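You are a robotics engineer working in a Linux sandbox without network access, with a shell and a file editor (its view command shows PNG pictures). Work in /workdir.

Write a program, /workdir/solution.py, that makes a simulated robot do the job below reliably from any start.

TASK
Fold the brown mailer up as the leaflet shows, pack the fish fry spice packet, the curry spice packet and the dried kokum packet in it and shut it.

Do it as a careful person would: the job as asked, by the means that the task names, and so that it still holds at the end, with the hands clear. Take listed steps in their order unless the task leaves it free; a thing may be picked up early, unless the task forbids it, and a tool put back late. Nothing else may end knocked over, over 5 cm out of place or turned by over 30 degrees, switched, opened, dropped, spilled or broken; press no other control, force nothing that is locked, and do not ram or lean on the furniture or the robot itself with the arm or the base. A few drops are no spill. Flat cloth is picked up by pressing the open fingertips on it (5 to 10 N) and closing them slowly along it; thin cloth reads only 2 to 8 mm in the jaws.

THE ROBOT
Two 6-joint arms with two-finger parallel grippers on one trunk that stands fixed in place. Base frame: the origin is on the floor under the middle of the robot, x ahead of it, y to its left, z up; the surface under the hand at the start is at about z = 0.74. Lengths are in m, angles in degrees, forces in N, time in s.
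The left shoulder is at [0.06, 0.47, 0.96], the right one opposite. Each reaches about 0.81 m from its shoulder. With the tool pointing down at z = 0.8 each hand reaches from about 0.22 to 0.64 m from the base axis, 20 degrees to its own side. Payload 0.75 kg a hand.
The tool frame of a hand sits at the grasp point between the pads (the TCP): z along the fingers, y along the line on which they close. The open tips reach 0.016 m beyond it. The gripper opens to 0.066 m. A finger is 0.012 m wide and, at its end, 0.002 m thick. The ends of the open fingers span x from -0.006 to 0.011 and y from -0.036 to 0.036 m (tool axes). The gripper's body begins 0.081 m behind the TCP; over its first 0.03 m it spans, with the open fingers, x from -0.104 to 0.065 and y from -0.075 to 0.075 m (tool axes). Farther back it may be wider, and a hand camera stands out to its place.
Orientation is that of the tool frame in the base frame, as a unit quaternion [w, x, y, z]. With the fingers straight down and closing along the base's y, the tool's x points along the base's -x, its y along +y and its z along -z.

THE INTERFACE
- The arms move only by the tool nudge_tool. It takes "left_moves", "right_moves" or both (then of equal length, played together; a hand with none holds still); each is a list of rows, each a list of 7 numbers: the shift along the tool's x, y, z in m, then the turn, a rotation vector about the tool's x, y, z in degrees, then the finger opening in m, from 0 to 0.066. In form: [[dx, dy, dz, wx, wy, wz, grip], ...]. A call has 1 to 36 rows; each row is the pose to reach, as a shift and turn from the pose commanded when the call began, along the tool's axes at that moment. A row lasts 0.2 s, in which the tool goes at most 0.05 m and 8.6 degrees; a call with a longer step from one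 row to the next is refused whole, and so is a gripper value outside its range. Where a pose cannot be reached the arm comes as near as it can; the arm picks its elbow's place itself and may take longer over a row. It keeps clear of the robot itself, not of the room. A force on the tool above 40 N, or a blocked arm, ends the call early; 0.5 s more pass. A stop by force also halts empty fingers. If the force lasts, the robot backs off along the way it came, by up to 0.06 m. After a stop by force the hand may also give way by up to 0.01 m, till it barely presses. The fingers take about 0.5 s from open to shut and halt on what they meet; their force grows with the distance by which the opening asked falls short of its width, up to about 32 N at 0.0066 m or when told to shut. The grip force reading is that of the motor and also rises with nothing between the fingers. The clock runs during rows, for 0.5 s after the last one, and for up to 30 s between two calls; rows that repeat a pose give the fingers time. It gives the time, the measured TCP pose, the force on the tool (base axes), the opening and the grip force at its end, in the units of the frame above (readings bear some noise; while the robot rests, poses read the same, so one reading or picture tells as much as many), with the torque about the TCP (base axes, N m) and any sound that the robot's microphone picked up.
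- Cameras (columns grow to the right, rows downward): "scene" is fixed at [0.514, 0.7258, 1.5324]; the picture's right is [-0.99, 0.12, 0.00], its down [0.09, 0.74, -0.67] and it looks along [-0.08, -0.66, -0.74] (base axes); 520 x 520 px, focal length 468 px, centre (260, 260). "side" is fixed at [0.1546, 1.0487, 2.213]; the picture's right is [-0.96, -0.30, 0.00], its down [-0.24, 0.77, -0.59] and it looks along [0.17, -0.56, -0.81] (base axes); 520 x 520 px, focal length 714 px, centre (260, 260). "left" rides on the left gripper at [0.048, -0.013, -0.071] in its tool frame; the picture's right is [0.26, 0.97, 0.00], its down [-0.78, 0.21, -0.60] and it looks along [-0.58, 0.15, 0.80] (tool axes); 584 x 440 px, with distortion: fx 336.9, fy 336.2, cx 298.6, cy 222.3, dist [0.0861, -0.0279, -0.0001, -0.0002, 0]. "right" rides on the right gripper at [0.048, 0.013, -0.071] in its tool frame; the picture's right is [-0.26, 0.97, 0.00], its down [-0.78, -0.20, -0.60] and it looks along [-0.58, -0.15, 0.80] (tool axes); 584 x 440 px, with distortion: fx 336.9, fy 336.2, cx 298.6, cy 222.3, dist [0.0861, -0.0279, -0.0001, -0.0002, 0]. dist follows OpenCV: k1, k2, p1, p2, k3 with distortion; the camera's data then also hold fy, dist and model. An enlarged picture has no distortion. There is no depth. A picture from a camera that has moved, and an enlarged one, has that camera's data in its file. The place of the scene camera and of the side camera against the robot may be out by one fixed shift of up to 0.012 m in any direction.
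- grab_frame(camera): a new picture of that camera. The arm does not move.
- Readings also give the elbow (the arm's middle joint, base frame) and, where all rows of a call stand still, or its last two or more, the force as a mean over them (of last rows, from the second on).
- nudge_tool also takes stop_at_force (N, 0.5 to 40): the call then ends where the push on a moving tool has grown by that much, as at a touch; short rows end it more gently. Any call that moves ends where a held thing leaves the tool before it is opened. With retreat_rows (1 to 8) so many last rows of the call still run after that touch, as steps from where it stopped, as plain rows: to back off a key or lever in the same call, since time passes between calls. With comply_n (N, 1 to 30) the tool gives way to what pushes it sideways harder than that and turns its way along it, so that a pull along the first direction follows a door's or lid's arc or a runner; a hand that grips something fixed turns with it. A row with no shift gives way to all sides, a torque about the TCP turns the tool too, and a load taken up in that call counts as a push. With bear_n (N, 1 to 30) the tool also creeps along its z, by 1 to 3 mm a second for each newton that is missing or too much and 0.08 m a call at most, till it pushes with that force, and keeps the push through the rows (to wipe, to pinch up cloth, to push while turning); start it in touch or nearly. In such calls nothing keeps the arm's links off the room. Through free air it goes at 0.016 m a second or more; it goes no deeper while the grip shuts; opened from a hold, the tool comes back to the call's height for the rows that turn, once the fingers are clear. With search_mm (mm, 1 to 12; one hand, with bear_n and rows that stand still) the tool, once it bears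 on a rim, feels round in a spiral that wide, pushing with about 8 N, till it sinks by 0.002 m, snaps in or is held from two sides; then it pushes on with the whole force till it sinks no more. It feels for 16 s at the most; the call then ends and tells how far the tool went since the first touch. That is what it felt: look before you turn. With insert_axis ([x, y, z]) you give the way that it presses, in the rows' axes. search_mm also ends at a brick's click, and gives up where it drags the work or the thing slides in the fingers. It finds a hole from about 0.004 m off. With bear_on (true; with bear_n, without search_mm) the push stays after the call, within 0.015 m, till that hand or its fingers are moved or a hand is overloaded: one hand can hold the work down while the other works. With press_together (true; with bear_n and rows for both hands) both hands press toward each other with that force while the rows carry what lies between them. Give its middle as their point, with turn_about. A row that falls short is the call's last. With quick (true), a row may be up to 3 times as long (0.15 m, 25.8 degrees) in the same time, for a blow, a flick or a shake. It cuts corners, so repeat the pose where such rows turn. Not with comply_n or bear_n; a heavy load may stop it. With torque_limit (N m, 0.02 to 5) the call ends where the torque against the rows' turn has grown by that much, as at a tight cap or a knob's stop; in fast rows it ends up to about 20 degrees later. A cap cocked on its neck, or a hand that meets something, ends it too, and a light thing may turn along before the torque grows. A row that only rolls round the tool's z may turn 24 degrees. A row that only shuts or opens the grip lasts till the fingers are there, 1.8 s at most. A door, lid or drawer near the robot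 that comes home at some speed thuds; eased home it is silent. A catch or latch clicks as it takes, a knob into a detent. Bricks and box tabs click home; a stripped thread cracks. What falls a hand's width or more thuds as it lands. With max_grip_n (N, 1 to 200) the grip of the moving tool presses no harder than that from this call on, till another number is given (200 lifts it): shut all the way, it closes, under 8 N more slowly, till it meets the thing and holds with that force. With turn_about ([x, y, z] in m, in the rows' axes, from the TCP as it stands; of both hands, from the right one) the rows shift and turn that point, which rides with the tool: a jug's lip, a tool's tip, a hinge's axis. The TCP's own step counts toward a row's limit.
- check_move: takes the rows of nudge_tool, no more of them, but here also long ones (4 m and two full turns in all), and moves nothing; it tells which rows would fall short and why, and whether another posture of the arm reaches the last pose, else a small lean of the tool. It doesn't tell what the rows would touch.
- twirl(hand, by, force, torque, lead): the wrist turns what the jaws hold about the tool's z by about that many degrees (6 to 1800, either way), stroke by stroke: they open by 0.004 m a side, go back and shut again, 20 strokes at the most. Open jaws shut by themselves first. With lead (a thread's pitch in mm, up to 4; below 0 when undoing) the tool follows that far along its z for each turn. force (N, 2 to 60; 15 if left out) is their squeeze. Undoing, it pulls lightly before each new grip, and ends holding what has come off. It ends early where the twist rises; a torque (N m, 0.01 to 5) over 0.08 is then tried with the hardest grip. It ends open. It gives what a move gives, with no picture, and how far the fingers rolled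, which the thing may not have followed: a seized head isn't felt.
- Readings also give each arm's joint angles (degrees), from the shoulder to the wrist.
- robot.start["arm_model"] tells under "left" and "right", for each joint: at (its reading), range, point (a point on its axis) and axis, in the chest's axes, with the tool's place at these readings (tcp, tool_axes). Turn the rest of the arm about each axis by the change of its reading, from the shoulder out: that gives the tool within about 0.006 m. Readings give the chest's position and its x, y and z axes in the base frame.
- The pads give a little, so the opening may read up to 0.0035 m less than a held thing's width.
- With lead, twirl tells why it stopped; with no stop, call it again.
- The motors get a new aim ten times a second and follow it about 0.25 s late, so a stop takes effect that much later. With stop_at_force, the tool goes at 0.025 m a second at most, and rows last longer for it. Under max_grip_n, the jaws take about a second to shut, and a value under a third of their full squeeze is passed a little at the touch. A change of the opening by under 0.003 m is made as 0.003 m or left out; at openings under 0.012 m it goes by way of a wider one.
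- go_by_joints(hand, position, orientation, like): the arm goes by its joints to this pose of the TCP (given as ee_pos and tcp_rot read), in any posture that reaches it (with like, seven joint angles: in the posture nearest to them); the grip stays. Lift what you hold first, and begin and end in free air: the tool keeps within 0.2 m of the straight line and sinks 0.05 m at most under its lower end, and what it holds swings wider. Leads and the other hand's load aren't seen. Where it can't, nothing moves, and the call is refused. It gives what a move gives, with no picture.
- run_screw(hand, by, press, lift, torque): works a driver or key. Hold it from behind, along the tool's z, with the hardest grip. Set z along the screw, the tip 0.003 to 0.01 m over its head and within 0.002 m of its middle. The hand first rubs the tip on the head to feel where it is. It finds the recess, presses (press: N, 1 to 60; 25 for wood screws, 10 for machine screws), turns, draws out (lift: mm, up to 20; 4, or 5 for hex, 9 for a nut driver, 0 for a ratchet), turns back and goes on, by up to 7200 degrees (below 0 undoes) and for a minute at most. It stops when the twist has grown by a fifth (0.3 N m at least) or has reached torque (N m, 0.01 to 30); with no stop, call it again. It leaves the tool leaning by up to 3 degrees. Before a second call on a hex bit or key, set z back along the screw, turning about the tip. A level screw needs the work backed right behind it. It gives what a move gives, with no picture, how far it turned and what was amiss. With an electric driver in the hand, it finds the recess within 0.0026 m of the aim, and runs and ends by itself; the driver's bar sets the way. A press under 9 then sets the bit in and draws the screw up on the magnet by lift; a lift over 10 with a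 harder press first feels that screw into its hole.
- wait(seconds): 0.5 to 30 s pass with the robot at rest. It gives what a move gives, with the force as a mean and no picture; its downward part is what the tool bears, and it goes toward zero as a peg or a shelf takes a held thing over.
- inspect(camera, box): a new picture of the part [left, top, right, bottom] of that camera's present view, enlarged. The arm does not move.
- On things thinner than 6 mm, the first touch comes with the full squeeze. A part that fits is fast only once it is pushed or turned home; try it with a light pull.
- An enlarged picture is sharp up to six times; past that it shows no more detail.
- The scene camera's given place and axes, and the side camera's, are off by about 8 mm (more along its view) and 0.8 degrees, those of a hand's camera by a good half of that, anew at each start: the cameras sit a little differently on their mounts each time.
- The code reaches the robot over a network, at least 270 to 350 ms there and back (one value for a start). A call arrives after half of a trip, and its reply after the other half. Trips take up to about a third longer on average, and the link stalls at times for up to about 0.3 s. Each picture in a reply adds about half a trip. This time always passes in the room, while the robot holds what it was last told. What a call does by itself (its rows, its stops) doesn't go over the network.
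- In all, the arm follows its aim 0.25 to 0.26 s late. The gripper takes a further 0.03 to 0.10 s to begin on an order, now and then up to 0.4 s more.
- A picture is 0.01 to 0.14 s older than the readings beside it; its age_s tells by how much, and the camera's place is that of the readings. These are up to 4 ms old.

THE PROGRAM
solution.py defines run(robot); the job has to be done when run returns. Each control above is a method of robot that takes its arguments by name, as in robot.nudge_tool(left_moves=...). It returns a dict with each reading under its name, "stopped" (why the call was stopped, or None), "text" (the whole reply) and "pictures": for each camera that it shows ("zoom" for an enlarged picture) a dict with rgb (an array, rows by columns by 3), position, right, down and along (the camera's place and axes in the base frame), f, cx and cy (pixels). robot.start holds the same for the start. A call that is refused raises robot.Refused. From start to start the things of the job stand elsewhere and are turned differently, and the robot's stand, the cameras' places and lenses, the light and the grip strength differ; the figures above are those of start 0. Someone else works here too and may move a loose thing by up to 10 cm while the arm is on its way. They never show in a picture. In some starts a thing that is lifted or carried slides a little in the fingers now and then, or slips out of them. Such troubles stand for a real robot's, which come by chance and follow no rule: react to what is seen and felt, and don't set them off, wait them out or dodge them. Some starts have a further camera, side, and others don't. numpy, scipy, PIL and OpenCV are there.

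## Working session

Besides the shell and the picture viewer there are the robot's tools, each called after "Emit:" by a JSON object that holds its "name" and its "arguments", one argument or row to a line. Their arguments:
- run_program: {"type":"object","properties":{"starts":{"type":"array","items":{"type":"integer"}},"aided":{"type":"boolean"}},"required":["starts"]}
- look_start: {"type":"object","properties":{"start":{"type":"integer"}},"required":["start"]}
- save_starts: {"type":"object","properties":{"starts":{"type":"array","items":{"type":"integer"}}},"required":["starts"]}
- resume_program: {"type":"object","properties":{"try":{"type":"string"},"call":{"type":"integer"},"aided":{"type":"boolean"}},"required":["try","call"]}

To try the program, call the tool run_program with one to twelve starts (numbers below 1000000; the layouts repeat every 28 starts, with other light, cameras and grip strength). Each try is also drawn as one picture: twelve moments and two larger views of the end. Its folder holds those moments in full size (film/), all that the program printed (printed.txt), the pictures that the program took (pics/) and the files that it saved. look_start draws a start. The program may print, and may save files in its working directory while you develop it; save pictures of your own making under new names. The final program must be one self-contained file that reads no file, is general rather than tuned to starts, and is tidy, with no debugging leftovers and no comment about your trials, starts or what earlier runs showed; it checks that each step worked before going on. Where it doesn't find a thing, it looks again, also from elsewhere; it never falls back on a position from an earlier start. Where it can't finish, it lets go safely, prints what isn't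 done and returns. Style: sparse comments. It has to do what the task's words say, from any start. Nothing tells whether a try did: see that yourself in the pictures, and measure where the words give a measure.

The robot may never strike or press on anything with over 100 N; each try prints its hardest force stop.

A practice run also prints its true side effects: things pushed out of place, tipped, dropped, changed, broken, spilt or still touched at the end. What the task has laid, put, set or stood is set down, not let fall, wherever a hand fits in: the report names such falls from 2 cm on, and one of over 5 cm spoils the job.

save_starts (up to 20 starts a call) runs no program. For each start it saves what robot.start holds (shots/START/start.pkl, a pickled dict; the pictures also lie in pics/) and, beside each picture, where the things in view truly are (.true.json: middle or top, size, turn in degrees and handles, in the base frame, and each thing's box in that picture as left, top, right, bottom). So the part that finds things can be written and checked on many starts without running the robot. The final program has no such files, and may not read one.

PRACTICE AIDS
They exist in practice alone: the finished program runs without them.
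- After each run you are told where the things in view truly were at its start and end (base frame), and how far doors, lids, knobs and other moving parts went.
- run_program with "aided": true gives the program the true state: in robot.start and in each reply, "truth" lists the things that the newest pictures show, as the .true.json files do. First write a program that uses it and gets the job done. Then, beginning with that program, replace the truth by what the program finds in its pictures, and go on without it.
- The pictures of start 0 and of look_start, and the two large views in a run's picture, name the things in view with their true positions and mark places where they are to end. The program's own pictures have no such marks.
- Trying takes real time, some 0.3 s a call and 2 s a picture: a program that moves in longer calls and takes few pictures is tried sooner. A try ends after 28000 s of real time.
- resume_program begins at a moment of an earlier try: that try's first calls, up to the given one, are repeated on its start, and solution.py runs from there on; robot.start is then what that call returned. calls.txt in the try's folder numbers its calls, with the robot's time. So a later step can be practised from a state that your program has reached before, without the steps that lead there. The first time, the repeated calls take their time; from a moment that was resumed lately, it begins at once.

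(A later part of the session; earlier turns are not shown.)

```bash
cd /workdir && for s in 29 31 32 47; do grep -m1 'stopped in' runs/087_start$s/log.txt | sed -E 's/stopped in (row [0-9]+).*limit at ([0-9]+ N).*\|/\1 \2 |/' | cut -c1-170; done; for s in 6 13 36 37 38 43 48 53; do grep -B1 'farthest' runs/087_start$s/log.txt | grep -E 'back=1[3-5]' | grep -v '##' | cut -c1-150; done; sed -n '/>> left_side/,/>> right_ears/p' runs/087_start13/notes.txt | sed -E 's/(lfe|lbe|rbe|rfe|rwing|lwing|tuck)=-?[0-9]+(\(-?[0-9]+\))?\?? ?//g' | cut -c1-170 | head -64
```

```text
68 135s l [388 370 841] [ 0  4 18] F [-3  3 10] w2.5 row 3 40 N | 382 242 -1 -1/0 back=149 lbe=-38 lid=-60 lwing=-18 rbe=-40 rwing=-18
76 146s l [393 370 842] [ 1  3 18] F [-4  4 10] w2.6 row 24 40 N | 388 238 -1 -2/0 back=149 lbe=-36 lid=-60 lwing=-17 rbe=-36 rwing=-20
70 132s l [381 368 842] [ 0  2 19] F [-4  3 11] w2.5 row 3 41 N | 379 239 -1 2/0 back=149 lbe=-37 lid=-60 lwing=-18 rbe=-37 rwing=-21
77 144s l [392 365 843] [ 2  1 20] F [-4  1 10] w2.7 row 4 42 N | 385 231 -1 0/0 back=149 lbe=-36 lid=-61 lwing=-17 rbe=-36 rwing=-19
78 153s l [401 371 832] [4 2 9] F [-3  3 24] w3.0  | 396 241 -1 -4/0 back=151 lbe=-44 lid=-61 lwing=-18 rbe=-38 rwing=-23
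76 149s l [376 367 828] [1 1 5] F [-7  2 24] w2.8  | 379 236 -1 0/0 back=151 lbe=-43 lid=-61 lwing=-19 rbe=-38 rwing=-23
94 174s l [389 368 838] [ 2  2 15] F [-10   5  38] w3.5  | 377 241 -1 0/0 back=151 lbe=-36 lid=-65 lwing=-20 rbe=-39 rwing=-17
80 157s l [391 364 838] [ 4  1 15] F [-7  5 36] w3.9  | 393 232 -1 1/0 back=151 lbe=-36 lid=-65 lwing=-20 rbe=-36 rwing=-18
167 298s l [396 370 836] [ 4  0 12] F [-5  3 31] w3.7  | 394 236 -1 -1/0 back=151 lbe=-36 lid=-64 lwing=-19 rbe=-36 rwing=-19
69 139s l [375 367 835] [ 4  1 12] F [-7  4 35] w3.5  | 384 233 -1 2/0 back=151 lbe=-37 lid=-63 lwing=-19 rbe=-37 rwing=-19
72 139s l [402 372 840] [ 5  2 17] F [-8  6 39] w4.3  | 388 237 -1 -3/0 back=150 lbe=-35 lid=-66 lwing=-20 rbe=-35 rwing=-18
81 159s l [401 370 839] [ 2  1 16] F [-6  5 37] w4.6  | 386 234 -1 -3/0 back=151 lbe=-34 lid=-68 lwing=-20 rbe=-44 rwing=-12
139 271s >> left_side
141 look l 30/15/13/14/112/120/119 0 0 0.2 front=90(90) back=83(83) lid=-31(-32) lin=4(1)? 
146 pried -6.6/1.8 0.5/1.7 25.0/50.1 | 395 223 -1 -8/0 back=83 front=91 lin=30 ltop=18 
149 look l 65/67/64 2 -0 0.3 front=91(91) back=84(83) lid=-33(-32) lin=12(10)? 
152 rolled | 395 223 -1 -8/0 back=82 front=91 lin=76 lout=90 ltop=82 
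152 299s >> left_latch
154 pinched up [-18.4 107.6  13.8] low [-18.4  99.2  13.8] F [ 3. -0.  0.] click 0 | 395 223 0 -8/0 back=82 front=90 lin=111 lout=90 ltop=69 
156 pushed up [-23.3 119.   19. ] low [-23.5  99.4  19. ] F [-1. -6. -4.] click 0 | 394 225 0 -7/0 back=82 front=90 lin=110 lout=90 ltop=70 
157 dragged up [-21.3 119.1  11.3] low [-21.4  99.5  11.3] F [-0. -5.  4.] click 0 | 394 224 -1 -7/0 back=82 front=90 lin=109 lout=90 ltop=71 
159 hover up [ 31.3 105.   88.9] low [-9.6 92.7 67.4] F [-1. -6.  1.] click 0 | 394 225 -1 -7/0 back=82 front=90 lid=-32 lin=99 lout=89 ltop=68 
160 landed up [ 29.9 105.7  80.3] low [-11.4  93.4  58.4] F [-2. -4.  8.] click 0 | 394 225 -1 -7/0 back=82 front=90 lid=-32 lin=109 lout=90 ltop=69 
161 closed up [ 31.3 101.9  79.3] low [-10.9  93.3  57.3] F [-0. -7.  4.] click 0 | 394 225 -1 -7/0 back=82 front=90 lid=-32 lin=109 lout=90 ltop=70 
162 pressed up [ 31.6 102.1  78.1] low [-11.6  93.3  55.1] F [-6. -6. 30.] click 0 | 394 225 -1 -7/0 back=82 front=90 lid=-32 lin=108 lout=90 ltop=70 
163 closed up [ 29.5 100.6  77.8] low [-12.7  95.4  55.8] F [  1. -10.  -1.] click 0 | 391 227 0 -5/0 back=82 front=90 lid=-32 lin=109 lout=90 ltop=69 
164 pressed up [ 29.7 100.7  76.4] low [-14.   95.3  53.3] F [-7. -6. 29.] click 0 | 391 228 -1 -5/0 back=82 front=90 lid=-32 lin=108 lout=90 ltop=70 
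168 pinched up [-17.  110.5  14.1] low [-16.8 102.1  14.1] F [5. 3. 0.] click 0 | 390 228 0 -5/0 back=81 front=90 lin=111 lout=90 ltop=69 
170 pushed up [-20.2 121.2  19.8] low [-20.3 101.6  19.8] F [ 2. -6. -3.] click 0 | 390 228 0 -5/0 back=81 front=90 lin=111 lout=90 ltop=70 
171 dragged up [-20.4 121.1  11.7] low [-20.4 101.9  11.7] F [-1. -4.  3.] click 0 | 390 228 -1 -5/0 back=81 front=90 lin=110 lout=90 ltop=70 
173 hover up [ 32.6 111.2  90. ] low [-10.   96.2  67.6] F [ 0. -3.  0.] click 0 | 390 228 0 -5/0 back=81 front=90 lid=-32 lin=109 lout=90 ltop=70 
174 landed up [ 32.4 111.2  79.7] low [-10.7  96.4  57.3] F [-1. -4.  3.] click 0 | 390 228 -1 -5/0 back=81 front=90 lid=-32 lin=109 lout=90 ltop=71 
175 closed up [ 31.6 105.9  77.5] low [-10.4  97.6  55.9] F [ 0. -6.  2.] click 0 | 389 229 0 -4/0 back=81 front=90 lid=-32 lin=109 lout=90 ltop=71 
176 pressed up [ 30.  108.   71.7] low [-13.1  99.   49.4] F [-1. -8. 23.] click 0 | 386 231 -1 -2/0 back=81 front=89 lid=-32 lin=108 lout=90 ltop=72 
177 closed up [ 30.4 105.   76.8] low [-11.7  99.6  55.1] F [ 1. -7. -2.] click 0 | 386 231 0 -2/0 back=81 front=89 lid=-32 lin=108 lout=90 ltop=72 
178 pressed up [ 19.2 109.5  56.3] low [-23.4 103.2  36. ] F [ 1. -7.  1.] click 0 | 380 235 0 1/0 back=81 front=89 lid=-32 lin=108 lout=90 ltop=72 
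182 pinched up [-17.2 111.7  13.7] low [-17.  103.3  13.7] F [4. 2. 0.] click 0 | 388 229 0 -4/0 back=81 front=90 lin=111 lout=90 ltop=69 
184 pushed up [-20.6 122.2  20.6] low [-20.6 101.2  20.6] F [ 1. -4. -3.] click 0 | 388 229 0 -4/0 back=80 front=90 lin=110 lout=90 ltop=69 
185 dragged up [-21.1 123.4  11. ] low [-21.  102.4  11. ] F [ 1. -3.  3.] click 0 | 388 229 -1 -4/0 back=80 front=90 lin=110 lout=90 ltop=70 
187 hover up [ 31.4 103.3  90.4] low [-9.9 92.6 68.6] F [-2. -4.  2.] click 0 | 388 229 -1 -4/0 back=80 front=90 lid=-32 lin=92 lout=88 ltop=51 
188 landed up [ 30.7 106.6  79.7] low [-10.8  96.1  58.1] F [ 0. -4.  2.] click 0 | 388 229 -1 -4/0 back=81 front=90 lid=-32 lin=110 lout=90 ltop=65 
189 closed up [ 31.2 105.8  78.4] low [-10.7  97.3  56.7] F [ 0. -5.  2.] click 0 | 388 229 0 -4/0 back=81 front=90 lid=-32 lin=112 lout=90 ltop=68 
190 pressed up [ 30.4 107.6  71.9] low [-13.   98.4  49.4] F [-3. -6. 20.] click 0 | 386 230 -1 -3/0 back=80 front=89 lid=-32 lin=110 lout=90 ltop=70 
191 closed up [ 30.1 105.   77.5] low [-11.9  99.7  55.8] F [ 1. -6. -2.] click 0 | 385 231 0 -2/0 back=80 front=89 lid=-32 lin=110 lout=90 ltop=70 
192 pressed up [ 20.  108.   57.6] low [-22.6 101.5  37.3] F [-2. -7.  2.] click 0 | 381 234 0 0/0 back=80 front=89 lid=-32 lin=110 lout=90 ltop=70 
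196 pinched up [-16.6 111.9  13.3] low [-16.4 103.5  13.3] F [6. 2. 1.] click 0 | 387 229 0 -4/0 back=80 front=90 lin=112 lout=90 ltop=68 
198 pushed up [-21.1 122.2  19.3] low [-20.9 103.   19.3] F [ 2. -4. -5.] click 0 | 386 230 0 -4/0 back=80 front=90 lin=111 lout=90 ltop=69 
199 dragged up [-21.  122.7  11.5] low [-20.9 103.1  11.5] F [ 0. -4.  4.] click 0 | 386 230 -1 -4/0 back=80 front=90 lin=111 lout=90 ltop=69 
201 hover up [ 31.5 107.   90.5] low [-11.3  92.7  68. ] F [-2. -4.  3.] click 0 | 386 230 -1 -4/0 back=80 front=90 lid=-32 lin=94 lout=88 ltop=48 
202 landed up [ 31.3 111.2  79.2] low [-11.2  97.2  57. ] F [-1. -5.  2.] click 0 | 386 230 -1 -4/0 back=80 front=90 lid=-32 lin=111 lout=90 ltop=66 
203 closed up [ 30.5 106.2  76.7] low [-10.9  98.   55.4] F [ 0. -5.  1.] click 0 | 386 230 0 -4/0 back=80 front=90 lid=-32 lin=112 lout=90 ltop=67 
204 pressed up [ 30.1 107.4  71.8] low [-12.7  98.6  49.7] F [-2. -7. 21.] click 0 | 385 230 -1 -3/0 back=80 front=90 lid=-32 lin=111 lout=90 ltop=68 
205 closed up [ 29.8 104.5  77.9] low [-12.   99.3  56.3] F [ 3. -8. -3.] click 0 | 385 231 0 -3/0 back=80 front=90 lid=-32 lin=112 lout=90 ltop=68 
206 pressed up [ 18.9 108.3  56.7] low [-23.5 101.9  36.6] F [-1. -8.  2.] click 0 | 380 235 0 0/0 back=80 front=90 lid=-32 lin=111 lout=90 ltop=69 
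210 pinched up [-16.  113.8  14.2] low [-15.7 105.   14.2] F [5. 3. 1.] click 0 | 383 231 0 -3/0 back=80 front=90 lin=112 lout=90 ltop=68 
212 pushed up [-20.4 124.8  19.6] low [-20.4 103.8  19.6] F [ 2. -4. -3.] click 0 | 384 231 0 -3/0 back=80 front=90 lin=111 lout=90 ltop=68 
213 dragged up [-20.2 124.6  10.6] low [-20.  103.6  10.6] F [ 1. -2.  3.] click 0 | 384 231 -1 -3/0 back=80 front=90 lin=112 lout=90 ltop=68 
215 hover up [ 31.5 104.7  90. ] low [-11.4  92.8  67.3] F [-0. -6.  2.] click 0 | 384 231 -1 -3/0 back=80 front=90 lid=-32 lin=92 lout=87 ltop=49 
216 landed up [ 31.2 109.3  79.6] low [-11.6  97.5  57.3] F [-1. -4.  1.] click 0 | 384 231 -1 -3/0 back=80 front=90 lid=-32 lin=111 lout=90 ltop=64 
217 closed up [ 31.1 107.2  77. ] low [-12.4  98.6  54.6] F [ 0. -4.  1.] click 0 | 384 231 0 -3/0 back=80 front=90 lid=-32 lin=113 lout=90 ltop=67 
218 pressed up [ 28.8 107.8  72. ] low [-14.1  98.8  50. ] F [-3. -6. 21.] click 0 | 384 231 -1 -3/0 back=80 front=90 lid=-32 lin=113 lout=90 ltop=67 
219 closed up [ 30.3 104.7  77.1] low [-11.5  99.3  55.5] F [ 1. -7. -2.] click 0 | 384 231 0 -3/0 back=80 front=90 lid=-32 lin=113 lout=90 ltop=67 
220 pressed up [ 20.1 107.6  57.8] low [-22.2 101.4  37.7] F [-0. -8.  0.] click 0 | 380 234 0 -1/0 back=80 front=90 lid=-32 lin=112 lout=90 ltop=67 
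224 pinched up [-15.8 114.7  13.4] low [-15.5 105.9  13.4] F [6. 4. 0.] click 0 | 381 232 0 -2/0 back=80 front=91 lin=112 lout=90 ltop=68 
226 pushed up [-20.3 125.3  19.5] low [-20.2 104.3  19.5] F [ 3. -2. -2.] click 0 | 382 231 0 -2/0 back=80 front=91 lin=112 lout=90 ltop=68 
227 dragged up [-20.4 125.4  10.5] low [-20.3 104.4  10.5] F [ 1. -2.  3.] click 0 | 382 231 -1 -2/0 back=80 front=91 lin=112 lout=90 ltop=68 
229 hover up [ 31.9 109.2  90. ] low [-9.9 93.1 67.8] F [-2. -5.  2.] click 0 | 383 231 -1 -3/0 back=80 front=90 lid=-32 lin=92 lout=87 ltop=48 
230 landed up [ 31.4 113.4  78.5] low [-10.5  97.7  56.7] F [ 1. -3.  2.] click 0 | 383 231 -1 -3/0 back=80 front=90 lid=-32 lin=110 lout=90 ltop=65 
231 closed up [ 30.4 107.3  76.6] low [-10.6  99.1  55.5] F [ 0. -4.  1.] click 0 | 383 231 0 -3/0 back=80 front=90 lid=-32 lin=114 lout=90 ltop=66 
232 pressed up [ 28.3 108.   71.4] low [-13.9  99.1  49.7] F [-5. -6. 24.] click 0 | 383 231 -1 -3/0 back=80 front=90 lid=-32 lin=114 lout=90 ltop=66 
233 closed up [ 29.8 104.7  77.8] low [-11.6  99.5  56.3] F [ 2. -8. -2.] click 0 | 383 231 -1 -3/0 back=80 front=90 lid=-32 lin=114 lout=90 ltop=66 
234 pressed up [ 19.9 107.8  57.4] low [-22.1 101.6  37.4] F [-0. -9.  1.] click 0 | 379 234 0 0/0 back=80 front=90 lid=-32 lin=114 lout=90 ltop=66 
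238 pinched up [-15.6 114.3  14.4] low [-15.2 105.5  14.4] F [ 4.  5. -0.] click 0 | 382 231 0 -2/0 back=80 front=91 lin=113 lout=90 ltop=67 
240 pushed up [-19.7 124.7  19.8] low [-19.6 104.1  19.8] F [ 3. -4. -4.] click 0 | 382 231 0 -3/0 back=80 front=91 lin=113 lout=90 ltop=67 
241 dragged up [-21.4 124.8  10.4] low [-21.1 104.2  10.4] F [-2. -3.  2.] click 0 | 382 231 -1 -3/0 back=80 front=91 lin=113 lout=90 ltop=67 
243 hover up [ 31.4 103.2  90.1] low [-10.1  93.6  68.2] F [-2. -5.  2.] click 0 | 383 231 -1 -3/0 back=79 front=90 lid=-32 lin=94 lout=88 ltop=48 
```

```bash
cd /workdir && ls && wc -l src/*.py && cat mk.sh && cat src/a_core.py
```

```text
lg
mk.sh
n2
nt
old
pics
runs
shots
sm
sn
solution.py
src
start0
tools
view
zm
  304 src/a_core.py
   52 src/b_model.py
  387 src/c_sight.py
   58 src/d_packets.py
  860 src/m_steps.py
   15 src/n_run.py
   89 src/z_dev.py
 1765 total
#!/usr/bin/env python3
# ./mk.sh [stop=STAGE] [from=RUNPREFIX:CHECKPOINT[:STAGE]]
import sys,glob,pickle,base64,ast
if sys.argv[1:]==['final']:
    import re
    s=''.join(l for f in sorted(glob.glob('/workdir/src/[a-x]*.py')) for l in open(f) if not l.rstrip().endswith('#dev'))
    s=re.sub(r'\n\n\n(    def )',r'\n\n\1',s); ast.parse(s)
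    assert not re.search(r'\b(note|say|zoom|mark|BEFORE|SHOTS|terr)\b|self\.m\(',s),re.findall(r'.*\b(?:note|say|zoom|mark|BEFORE|SHOTS|terr)\b.*',s)
    open('/workdir/solution.py','w').write(s); print(s.count('\n'),'lines'); sys.exit()
o=dict(a.split('=') for a in sys.argv[1:]); s=''.join(open(f).read() for f in sorted(glob.glob('/workdir/src/*.py'))); R=None
if 'from' in o:
    r,c,*st=o['from'].split(':'); d=sorted(glob.glob(f'/workdir/runs/{r}*'))[-1]; b=pickle.load(open(d+'/check.pkl','rb'))[c]; R=((st or [c])[0],base64.b64encode(b).decode()); print('resume',d.split('/')[-1],'call',pickle.loads(b)['n'])
s+=f'TRIES={o.get("tries",2)}\nSTOP={o.get("stop")!r}\nRESUME={R!r}\n'; ast.parse(s); open('/workdir/solution.py','w').write(s)
"""Folds a roll-end mailer, packs three packets into it and shuts it."""
import re
from itertools import product

import cv2
import numpy as np
from scipy.linalg import block_diag
from scipy.ndimage import gaussian_filter1d, minimum_filter1d
from scipy.optimize import least_squares
from scipy.spatial.transform import Rotation

TABLE = 0.74
OPEN = 0.066
TIP = np.array([0.0028, 0, 0.016])
UP = np.array([0.0, 0.0, 1.0])


class Trouble(Exception):
    """A step that could not be done."""


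def rot(vector):
    return cv2.Rodrigues(np.asarray(vector, float))[0]


def rotvec(matrix):
    return Rotation.from_matrix(matrix).as_rotvec()


def rot_y(degrees):
    c, s = np.cos(np.radians(degrees)), np.sin(np.radians(degrees))
    return np.array([[c, 0, s], [0, 1, 0], [-s, 0, c]])


def rot_z(degrees):
    c, s = np.cos(np.radians(degrees)), np.sin(np.radians(degrees))
    return np.array([[c, -s, 0], [s, c, 0], [0, 0, 1]])


def tool(heading, tilt=0, roll=0):
    """Tool axes: the fingers lean out of the vertical by tilt, towards heading."""
    return rot_z(heading) @ rot_y(180 - tilt) @ rot_z(roll)


def lowest(axes):
    """How far a fingertip's lowest corner lies under its middle."""
    return np.abs(axes[2, :2]) @ [0.0047, 0.002]


def clear_of_stand(p, axes):
    """Whether the gripper's body keeps off the robot's stand."""
    corners = p + np.array(list(product((-0.03, 0.06), (-0.075, 0.075), (-0.081, -0.115)))) @ axes.T
    return np.maximum(corners[:, 0] - 0.175, corners[:, 2] - 0.835).min() > 0


def between(a, b, step, turn):
    """Poses (position, axes, opening) after a, up to b, in even steps."""
    w = rotvec(a[1].T @ b[1])
    n = int(np.ceil(max(1, np.linalg.norm(b[0] - a[0]) / step, np.degrees(np.linalg.norm(w)) / turn)))
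    return [(a[0] + (b[0] - a[0]) * t, a[1] @ rot(w * t), a[2] + (b[2] - a[2]) * t)
            for t in np.arange(1, n + 1) / n]


# ---------------------------------------------------------------- arms

class Arm:
    """One arm, with its sag, joint friction and softness allowed for."""

    UPPER, BEND, FORE, HAND = 0.30594, 11.31, 0.3, 0.1996
    LOW = np.array([-172, -100, 5, -172, 8, -172])
    HIGH = np.array([172, 68, 175, 172, 123, 172])
    STIFFNESS = np.array([1.1, 5.5, 4.3, 1.0, 1.0, 0.2])

    def __init__(self, rig, name):
        self.rig, self.name = rig, name
        self.side = 1 if name == 'left' else -1
        self.shoulder = np.array([0.06, 0.47 * self.side, 0.96])
        self.error = np.zeros(9)
        self.way = np.zeros(6)
        self.reset(min(OPEN, self.width()))

    def reset(self, grip):
        self.sent, self.aim = (*self.reading(), grip), (*self.read(), grip)
        self.q = self.strained = self.joints()
        self.push, self.unsure = np.zeros(3), True

    def reading(self):
        w, x, y, z = self.rig.state[self.name + '_tcp_rot']
        return np.array(self.rig.state[self.name + '_ee_pos']), Rotation.from_quat([x, y, z, w]).as_matrix()

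    def read(self, error=None):
        """Where the tool truly is, given the errors of the six joint readings and of the shoulder's place."""
        error = self.error if error is None else error
        p, axes = self.reading()
        (a, plain), (b, true) = self.links(self.joints())[:2], self.links(self.joints() + error[:6])[:2]
        return p + b - a + error[6:], true @ plain.T @ axes

    def tip(self, finger=0):
        """Where one fingertip, or the middle between both, truly is."""
        p, axes = self.read()
        return p + axes @ (TIP + [0, self.side * finger * self.width() / 2, 0])

    def joints(self):
        return np.delete(self.rig.state[self.name + '_joint angles'], 2)

    def width(self):
        return self.rig.state[self.name + '_width']

    def force(self):
        return np.array(self.rig.state[self.name + '_contact_force'])

    def links(self, q):
        """Tool position and axes, and each joint's point and axis."""
        waist = rot_z(-self.side * q[0])
        upper = waist @ rot_y(q[1])
        fore = upper @ rot_y(q[2])
        rolled = fore @ rot_z(-self.side * q[3])
        axes = rolled @ rot_y(q[4]) @ rot_z(-self.side * q[5])
        elbow = self.shoulder + upper @ [0.06, 0, 0.3]
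        wrist = elbow + fore[:, 2] * self.FORE
        points = np.array([self.shoulder, self.shoulder, elbow, wrist, wrist, wrist])
        spins = np.array([-self.side * UP, waist[:, 1], waist[:, 1], -self.side * fore[:, 2],
                          rolled[:, 1], -self.side * axes[:, 2]])
        return wrist + axes[:, 2] * self.HAND, axes, points, spins

    def solve(self, p, axes, slack=0):
        """Joint readings for a true tool pose, or None; the last joint may stay short by slack."""
        d = p - self.error[6:] - axes[:, 2] * self.HAND - self.shoulder
        span = np.linalg.norm(d)
        if not 0.12 < span < self.UPPER + self.FORE - 0.006:
            return None
        heading = np.degrees(np.arctan2(d[1], d[0]))
        slope = np.degrees(np.arccos(d[2] / span))
        upper, fore = (np.degrees(np.arccos((a * a + span * span - b * b) / (2 * a * span)))
                       for a, b in ((self.UPPER, self.FORE), (self.FORE, self.UPPER)))
        lift = slope - upper - self.BEND
        m = (rot_z(heading) @ rot_y(slope + fore)).T @ axes
        a, b, c = np.degrees([np.arctan2(m[1, 2], m[0, 2]), np.arccos(np.clip(m[2, 2], -1, 1)),
                              np.arctan2(m[2, 1], -m[2, 0])])
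        q = np.array([-self.side * heading, lift, slope + fore - lift, -self.side * a, b, -self.side * c])
        q -= self.error[:6]
        q[5] = np.clip(q[5], -170, 170) if abs(q[5]) < 170 + slack else q[5]
        return q if np.all((q > self.LOW) & (q < self.HIGH)) else None

    def nearest(self, p, axes):
        """Joint readings for a pose, with the tool leaning a little about its tip where that is needed to reach."""
        tip = p + axes @ TIP
        spin = np.cross(axes[:, 2], tip - self.shoulder)
        for lean in np.arange(0, 12, 0.5):
            leaning = rot(spin * np.radians(lean) / np.linalg.norm(spin)) @ axes
            q = self.solve(tip - leaning @ TIP, leaning, 9)
            if q is not None:
                if lean or abs(q[5]) == 170: say('LEAN', self.name, lean, q[5].round(), tip.round(2))  #dev
                return q
        raise Trouble(f'the {self.name} hand cannot reach {p.round(2)}')

    def pointing(self, tip):
        """A pose for dragging with the shut fingers' tip; near the shoulder they lean back, or friction wedges them down."""
        out = (tip - self.shoulder)[:2]
        axes = tool(np.degrees(np.arctan2(out[1], out[0])), np.interp(np.linalg.norm(out), (0.38, 0.5, 0.72), (-12, 14, 40)))
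        return tip - axes @ TIP, axes, 0.0

    def viewing(self, point, heading, slant, distance):
        """Pose from which the hand's camera sees a point between the open fingers."""
        axes = tool(heading, slant - 27)
        p = point - axes @ (np.array([-0.455, 0.117 * self.side, 0.883]) * distance + [0.048, -0.013 * self.side, -0.071])
        wrist = p - axes[:, 2] * self.HAND - self.shoulder
        out = np.linalg.norm(wrist[:2])
        excess = 1 - np.clip(out, 0.165, np.sqrt(0.58 ** 2 - wrist[2] ** 2)) / out
        return p - wrist * [excess, excess, 0], axes, OPEN

    def command(self, pose, push):
        """The pose to ask for so that the arm rests at pose and pushes with push."""
        q = self.nearest(*pose[:2])
        p, _, points, spins = self.links(q)
        lever = np.cross(spins, p - points)
        strained = q + lever @ push / self.STIFFNESS
        self.way = np.clip(self.way + (strained - self.strained) / 0.1, -1, 1)
        self.q, self.strained = q, strained
        elbow, wrist, hand = (np.hypot(*(x - self.shoulder)[:2]) for x in (points[2], points[3], p))
        load = 0.4 * elbow + 0.4 * wrist + 0.2 * hand
        sag = np.array([0, 3.35 * load, 1.35 * (0.7 * wrist + 0.3 * hand - elbow),
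                        -1.5 * lever[3, 2], -lever[4, 2], 0])
        friction = np.array([0.15, 0.05 + 2 * load, 0.43, 0.18, 0.2, 0.18])
        return (*self.links(strained - sag + friction * self.way)[:2], pose[2])

    def rows(self, poses, push=(0, 0, 0), step=0.035, turn=7.5, dwell=0):
        """Rows through the poses; the push goes over evenly into the new one."""
        path = [self.aim]
        for pose in poses:
            path += between(path[-1], pose, step, turn)
        quick = 3 if step > 0.05 else 1
        rows = [self.sent]
        for i, pose in enumerate(path[1:], 1):
            now = self.push + (np.array(push) - self.push) * i / (len(path) - 1)
            rows += between(rows[-1], self.command(pose, now), 0.049 * quick, 8.5 * quick)
        self.aim, self.sent, self.push = path[-1], rows[-1], np.array(push, float)
        return rows[1:] + rows[-1:] * round(dwell / 0.2)

    def go(self, *poses, **options):
        self.rig.go({self: poses}, **options)

    def settle(self):
        """Work off an error that friction has left, by stepping aside and back."""
        error = self.read()[0] - self.aim[0]
        if np.linalg.norm(error) > 0.002:
            self.go(self.shifted(-error * 0.005 / np.linalg.norm(error)), self.aim, step=0.003)

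    def grip(self, opening, force=200):
        self.rig.play({self: (self.sent, self.rows([self.shifted(grip=opening)], self.push, dwell=0.4))}, max_grip_n=force)

    def shifted(self, shift=(0, 0, 0), grip=None):
        return self.aim[0] + shift, self.aim[1], self.aim[2] if grip is None else grip

    def route(self, pose):
        """Poses on the straight way in joint space to a pose."""
        goal = self.nearest(*pose[:2])
        n = int(np.abs(goal - self.q).max() / 17) + 1
        poses = []
        for t in np.arange(1, n + 1) / n:
            p, axes = self.links(self.q + (goal - self.q) * t + self.error[:6])[:2]
            p += self.error[6:]
            p[2] = max(p[2], min(pose[0][2], self.aim[0][2]))
            poses.append((p, axes, pose[2]))
        return poses

    def travel(self, pose):
        self.rig.travel({self: pose})

    def jump(self, pose):
        """Go by joints, after which the commanded pose is known exactly."""
        p, axes, _ = self.command(pose, np.zeros(3))
        x, y, z, w = map(float, Rotation.from_matrix(axes).as_quat())
        self.rig.call('go_by_joints', hand=self.name, position=p.tolist(), orientation=[w, x, y, z],
                      like=np.insert(self.q, 2, 0).tolist())
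        self.sent, self.aim, self.push = (p, axes, self.aim[2]), (*pose[:2], self.aim[2]), np.zeros(3)
        self.unsure = False
        self.rig.log([self])  #dev


class Rig:
    """The robot's two arms and its latest readings."""

    def __init__(self, robot):
        self.robot, self.state = robot, robot.start
        self.left, self.right = Arm(self, 'left'), Arm(self, 'right')
        self.clicks = 0

    def call(self, control, **arguments):
        try:
            self.state = getattr(self.robot, control)(**arguments)
        except self.robot.Refused as refusal:
            self.restart(self.left, self.right)
            raise Trouble(f'a move was refused: {refusal}') from None

    def restart(self, *stopped):
        """A stop leaves both arms slack: go on from their readings, and let the other hand press again."""
        pressing = {arm: (arm.aim, arm.push) for arm in (self.left, self.right) if arm not in stopped and arm.push.any()}
        for arm in (self.left, self.right):
            arm.reset(arm.aim[2])
        for arm, (aim, push) in pressing.items():
            arm.go(aim, push=push)

    def play(self, moves, **options):
        """Play the rows of one or both arms: {arm: (pose commanded before, rows)}."""
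        count = max(len(rows) for _, rows in moves.values())
        left = {arm: [start] + rows + rows[-1:] * (count - len(rows)) for arm, (start, rows) in moves.items()}
        while count > 0:
            call = {arm.name + '_moves': [
                [*map(float, (*(axes.T @ (q - p)), *np.degrees(rotvec(axes.T @ r)), np.clip(grip, 0, OPEN)))]
                for q, r, grip in rows[:36]] for arm, ((p, axes, _), *rows) in left.items()}
            self.call('nudge_tool', **call, **options)
            self.log(moves)  #dev
            self.clicks += 'click' in self.state.get('heard', '')
            short = {arm: text for arm in left for key, text in self.state.items() if arm.name + ' hand out of reach' in key}
            for arm in short:
                arm.unsure = True
            stop = self.state['stopped']
            if not stop:
                done = min([int(re.search(r'\d+', text)[0]) for text in short.values()], default=36)
                left = {arm: rows[done:] for arm, rows in left.items()}
            elif 'left the tool' in stop:
                row = int(re.search(r'row (\d+)', stop)[1])
                left = {arm: left[arm][max(1, row - 1):] if arm in left else [arm.sent] * (count + 2 - max(2, row))
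                        for arm in (self.left, self.right)}
                left = {arm: [(*arm.reading(), rows[0][2])] + rows for arm, rows in left.items()}
            else:
                self.restart(*moves)
                raise Trouble('a move was cut short')
            count = min(map(len, left.values())) - 1

    def go(self, paths, push=(0, 0, 0), **options):
        """Move one or both arms through their poses: {arm: poses}."""
        self.play({arm: (arm.sent, arm.rows(poses, push[arm] if isinstance(push, dict) else push, **options))
                   for arm, poses in paths.items()})

    def travel(self, goals):
        """Move one or both arms quickly through free air: {arm: pose}."""
        self.play({arm: (arm.sent, arm.rows(arm.route(pose), step=0.09, turn=22, dwell=0.2))
                   for arm, pose in goals.items()}, quick=True)
        for arm in goals:
            if arm.unsure or np.linalg.norm((arm.read()[0] - arm.aim[0]) / [0.009, 0.009, 0.0055]) > 1:
                note('jump', arm.name, arm.unsure, ((arm.read()[0] - arm.aim[0]) * 1e3).round())  #dev
                arm.jump(arm.aim)
```

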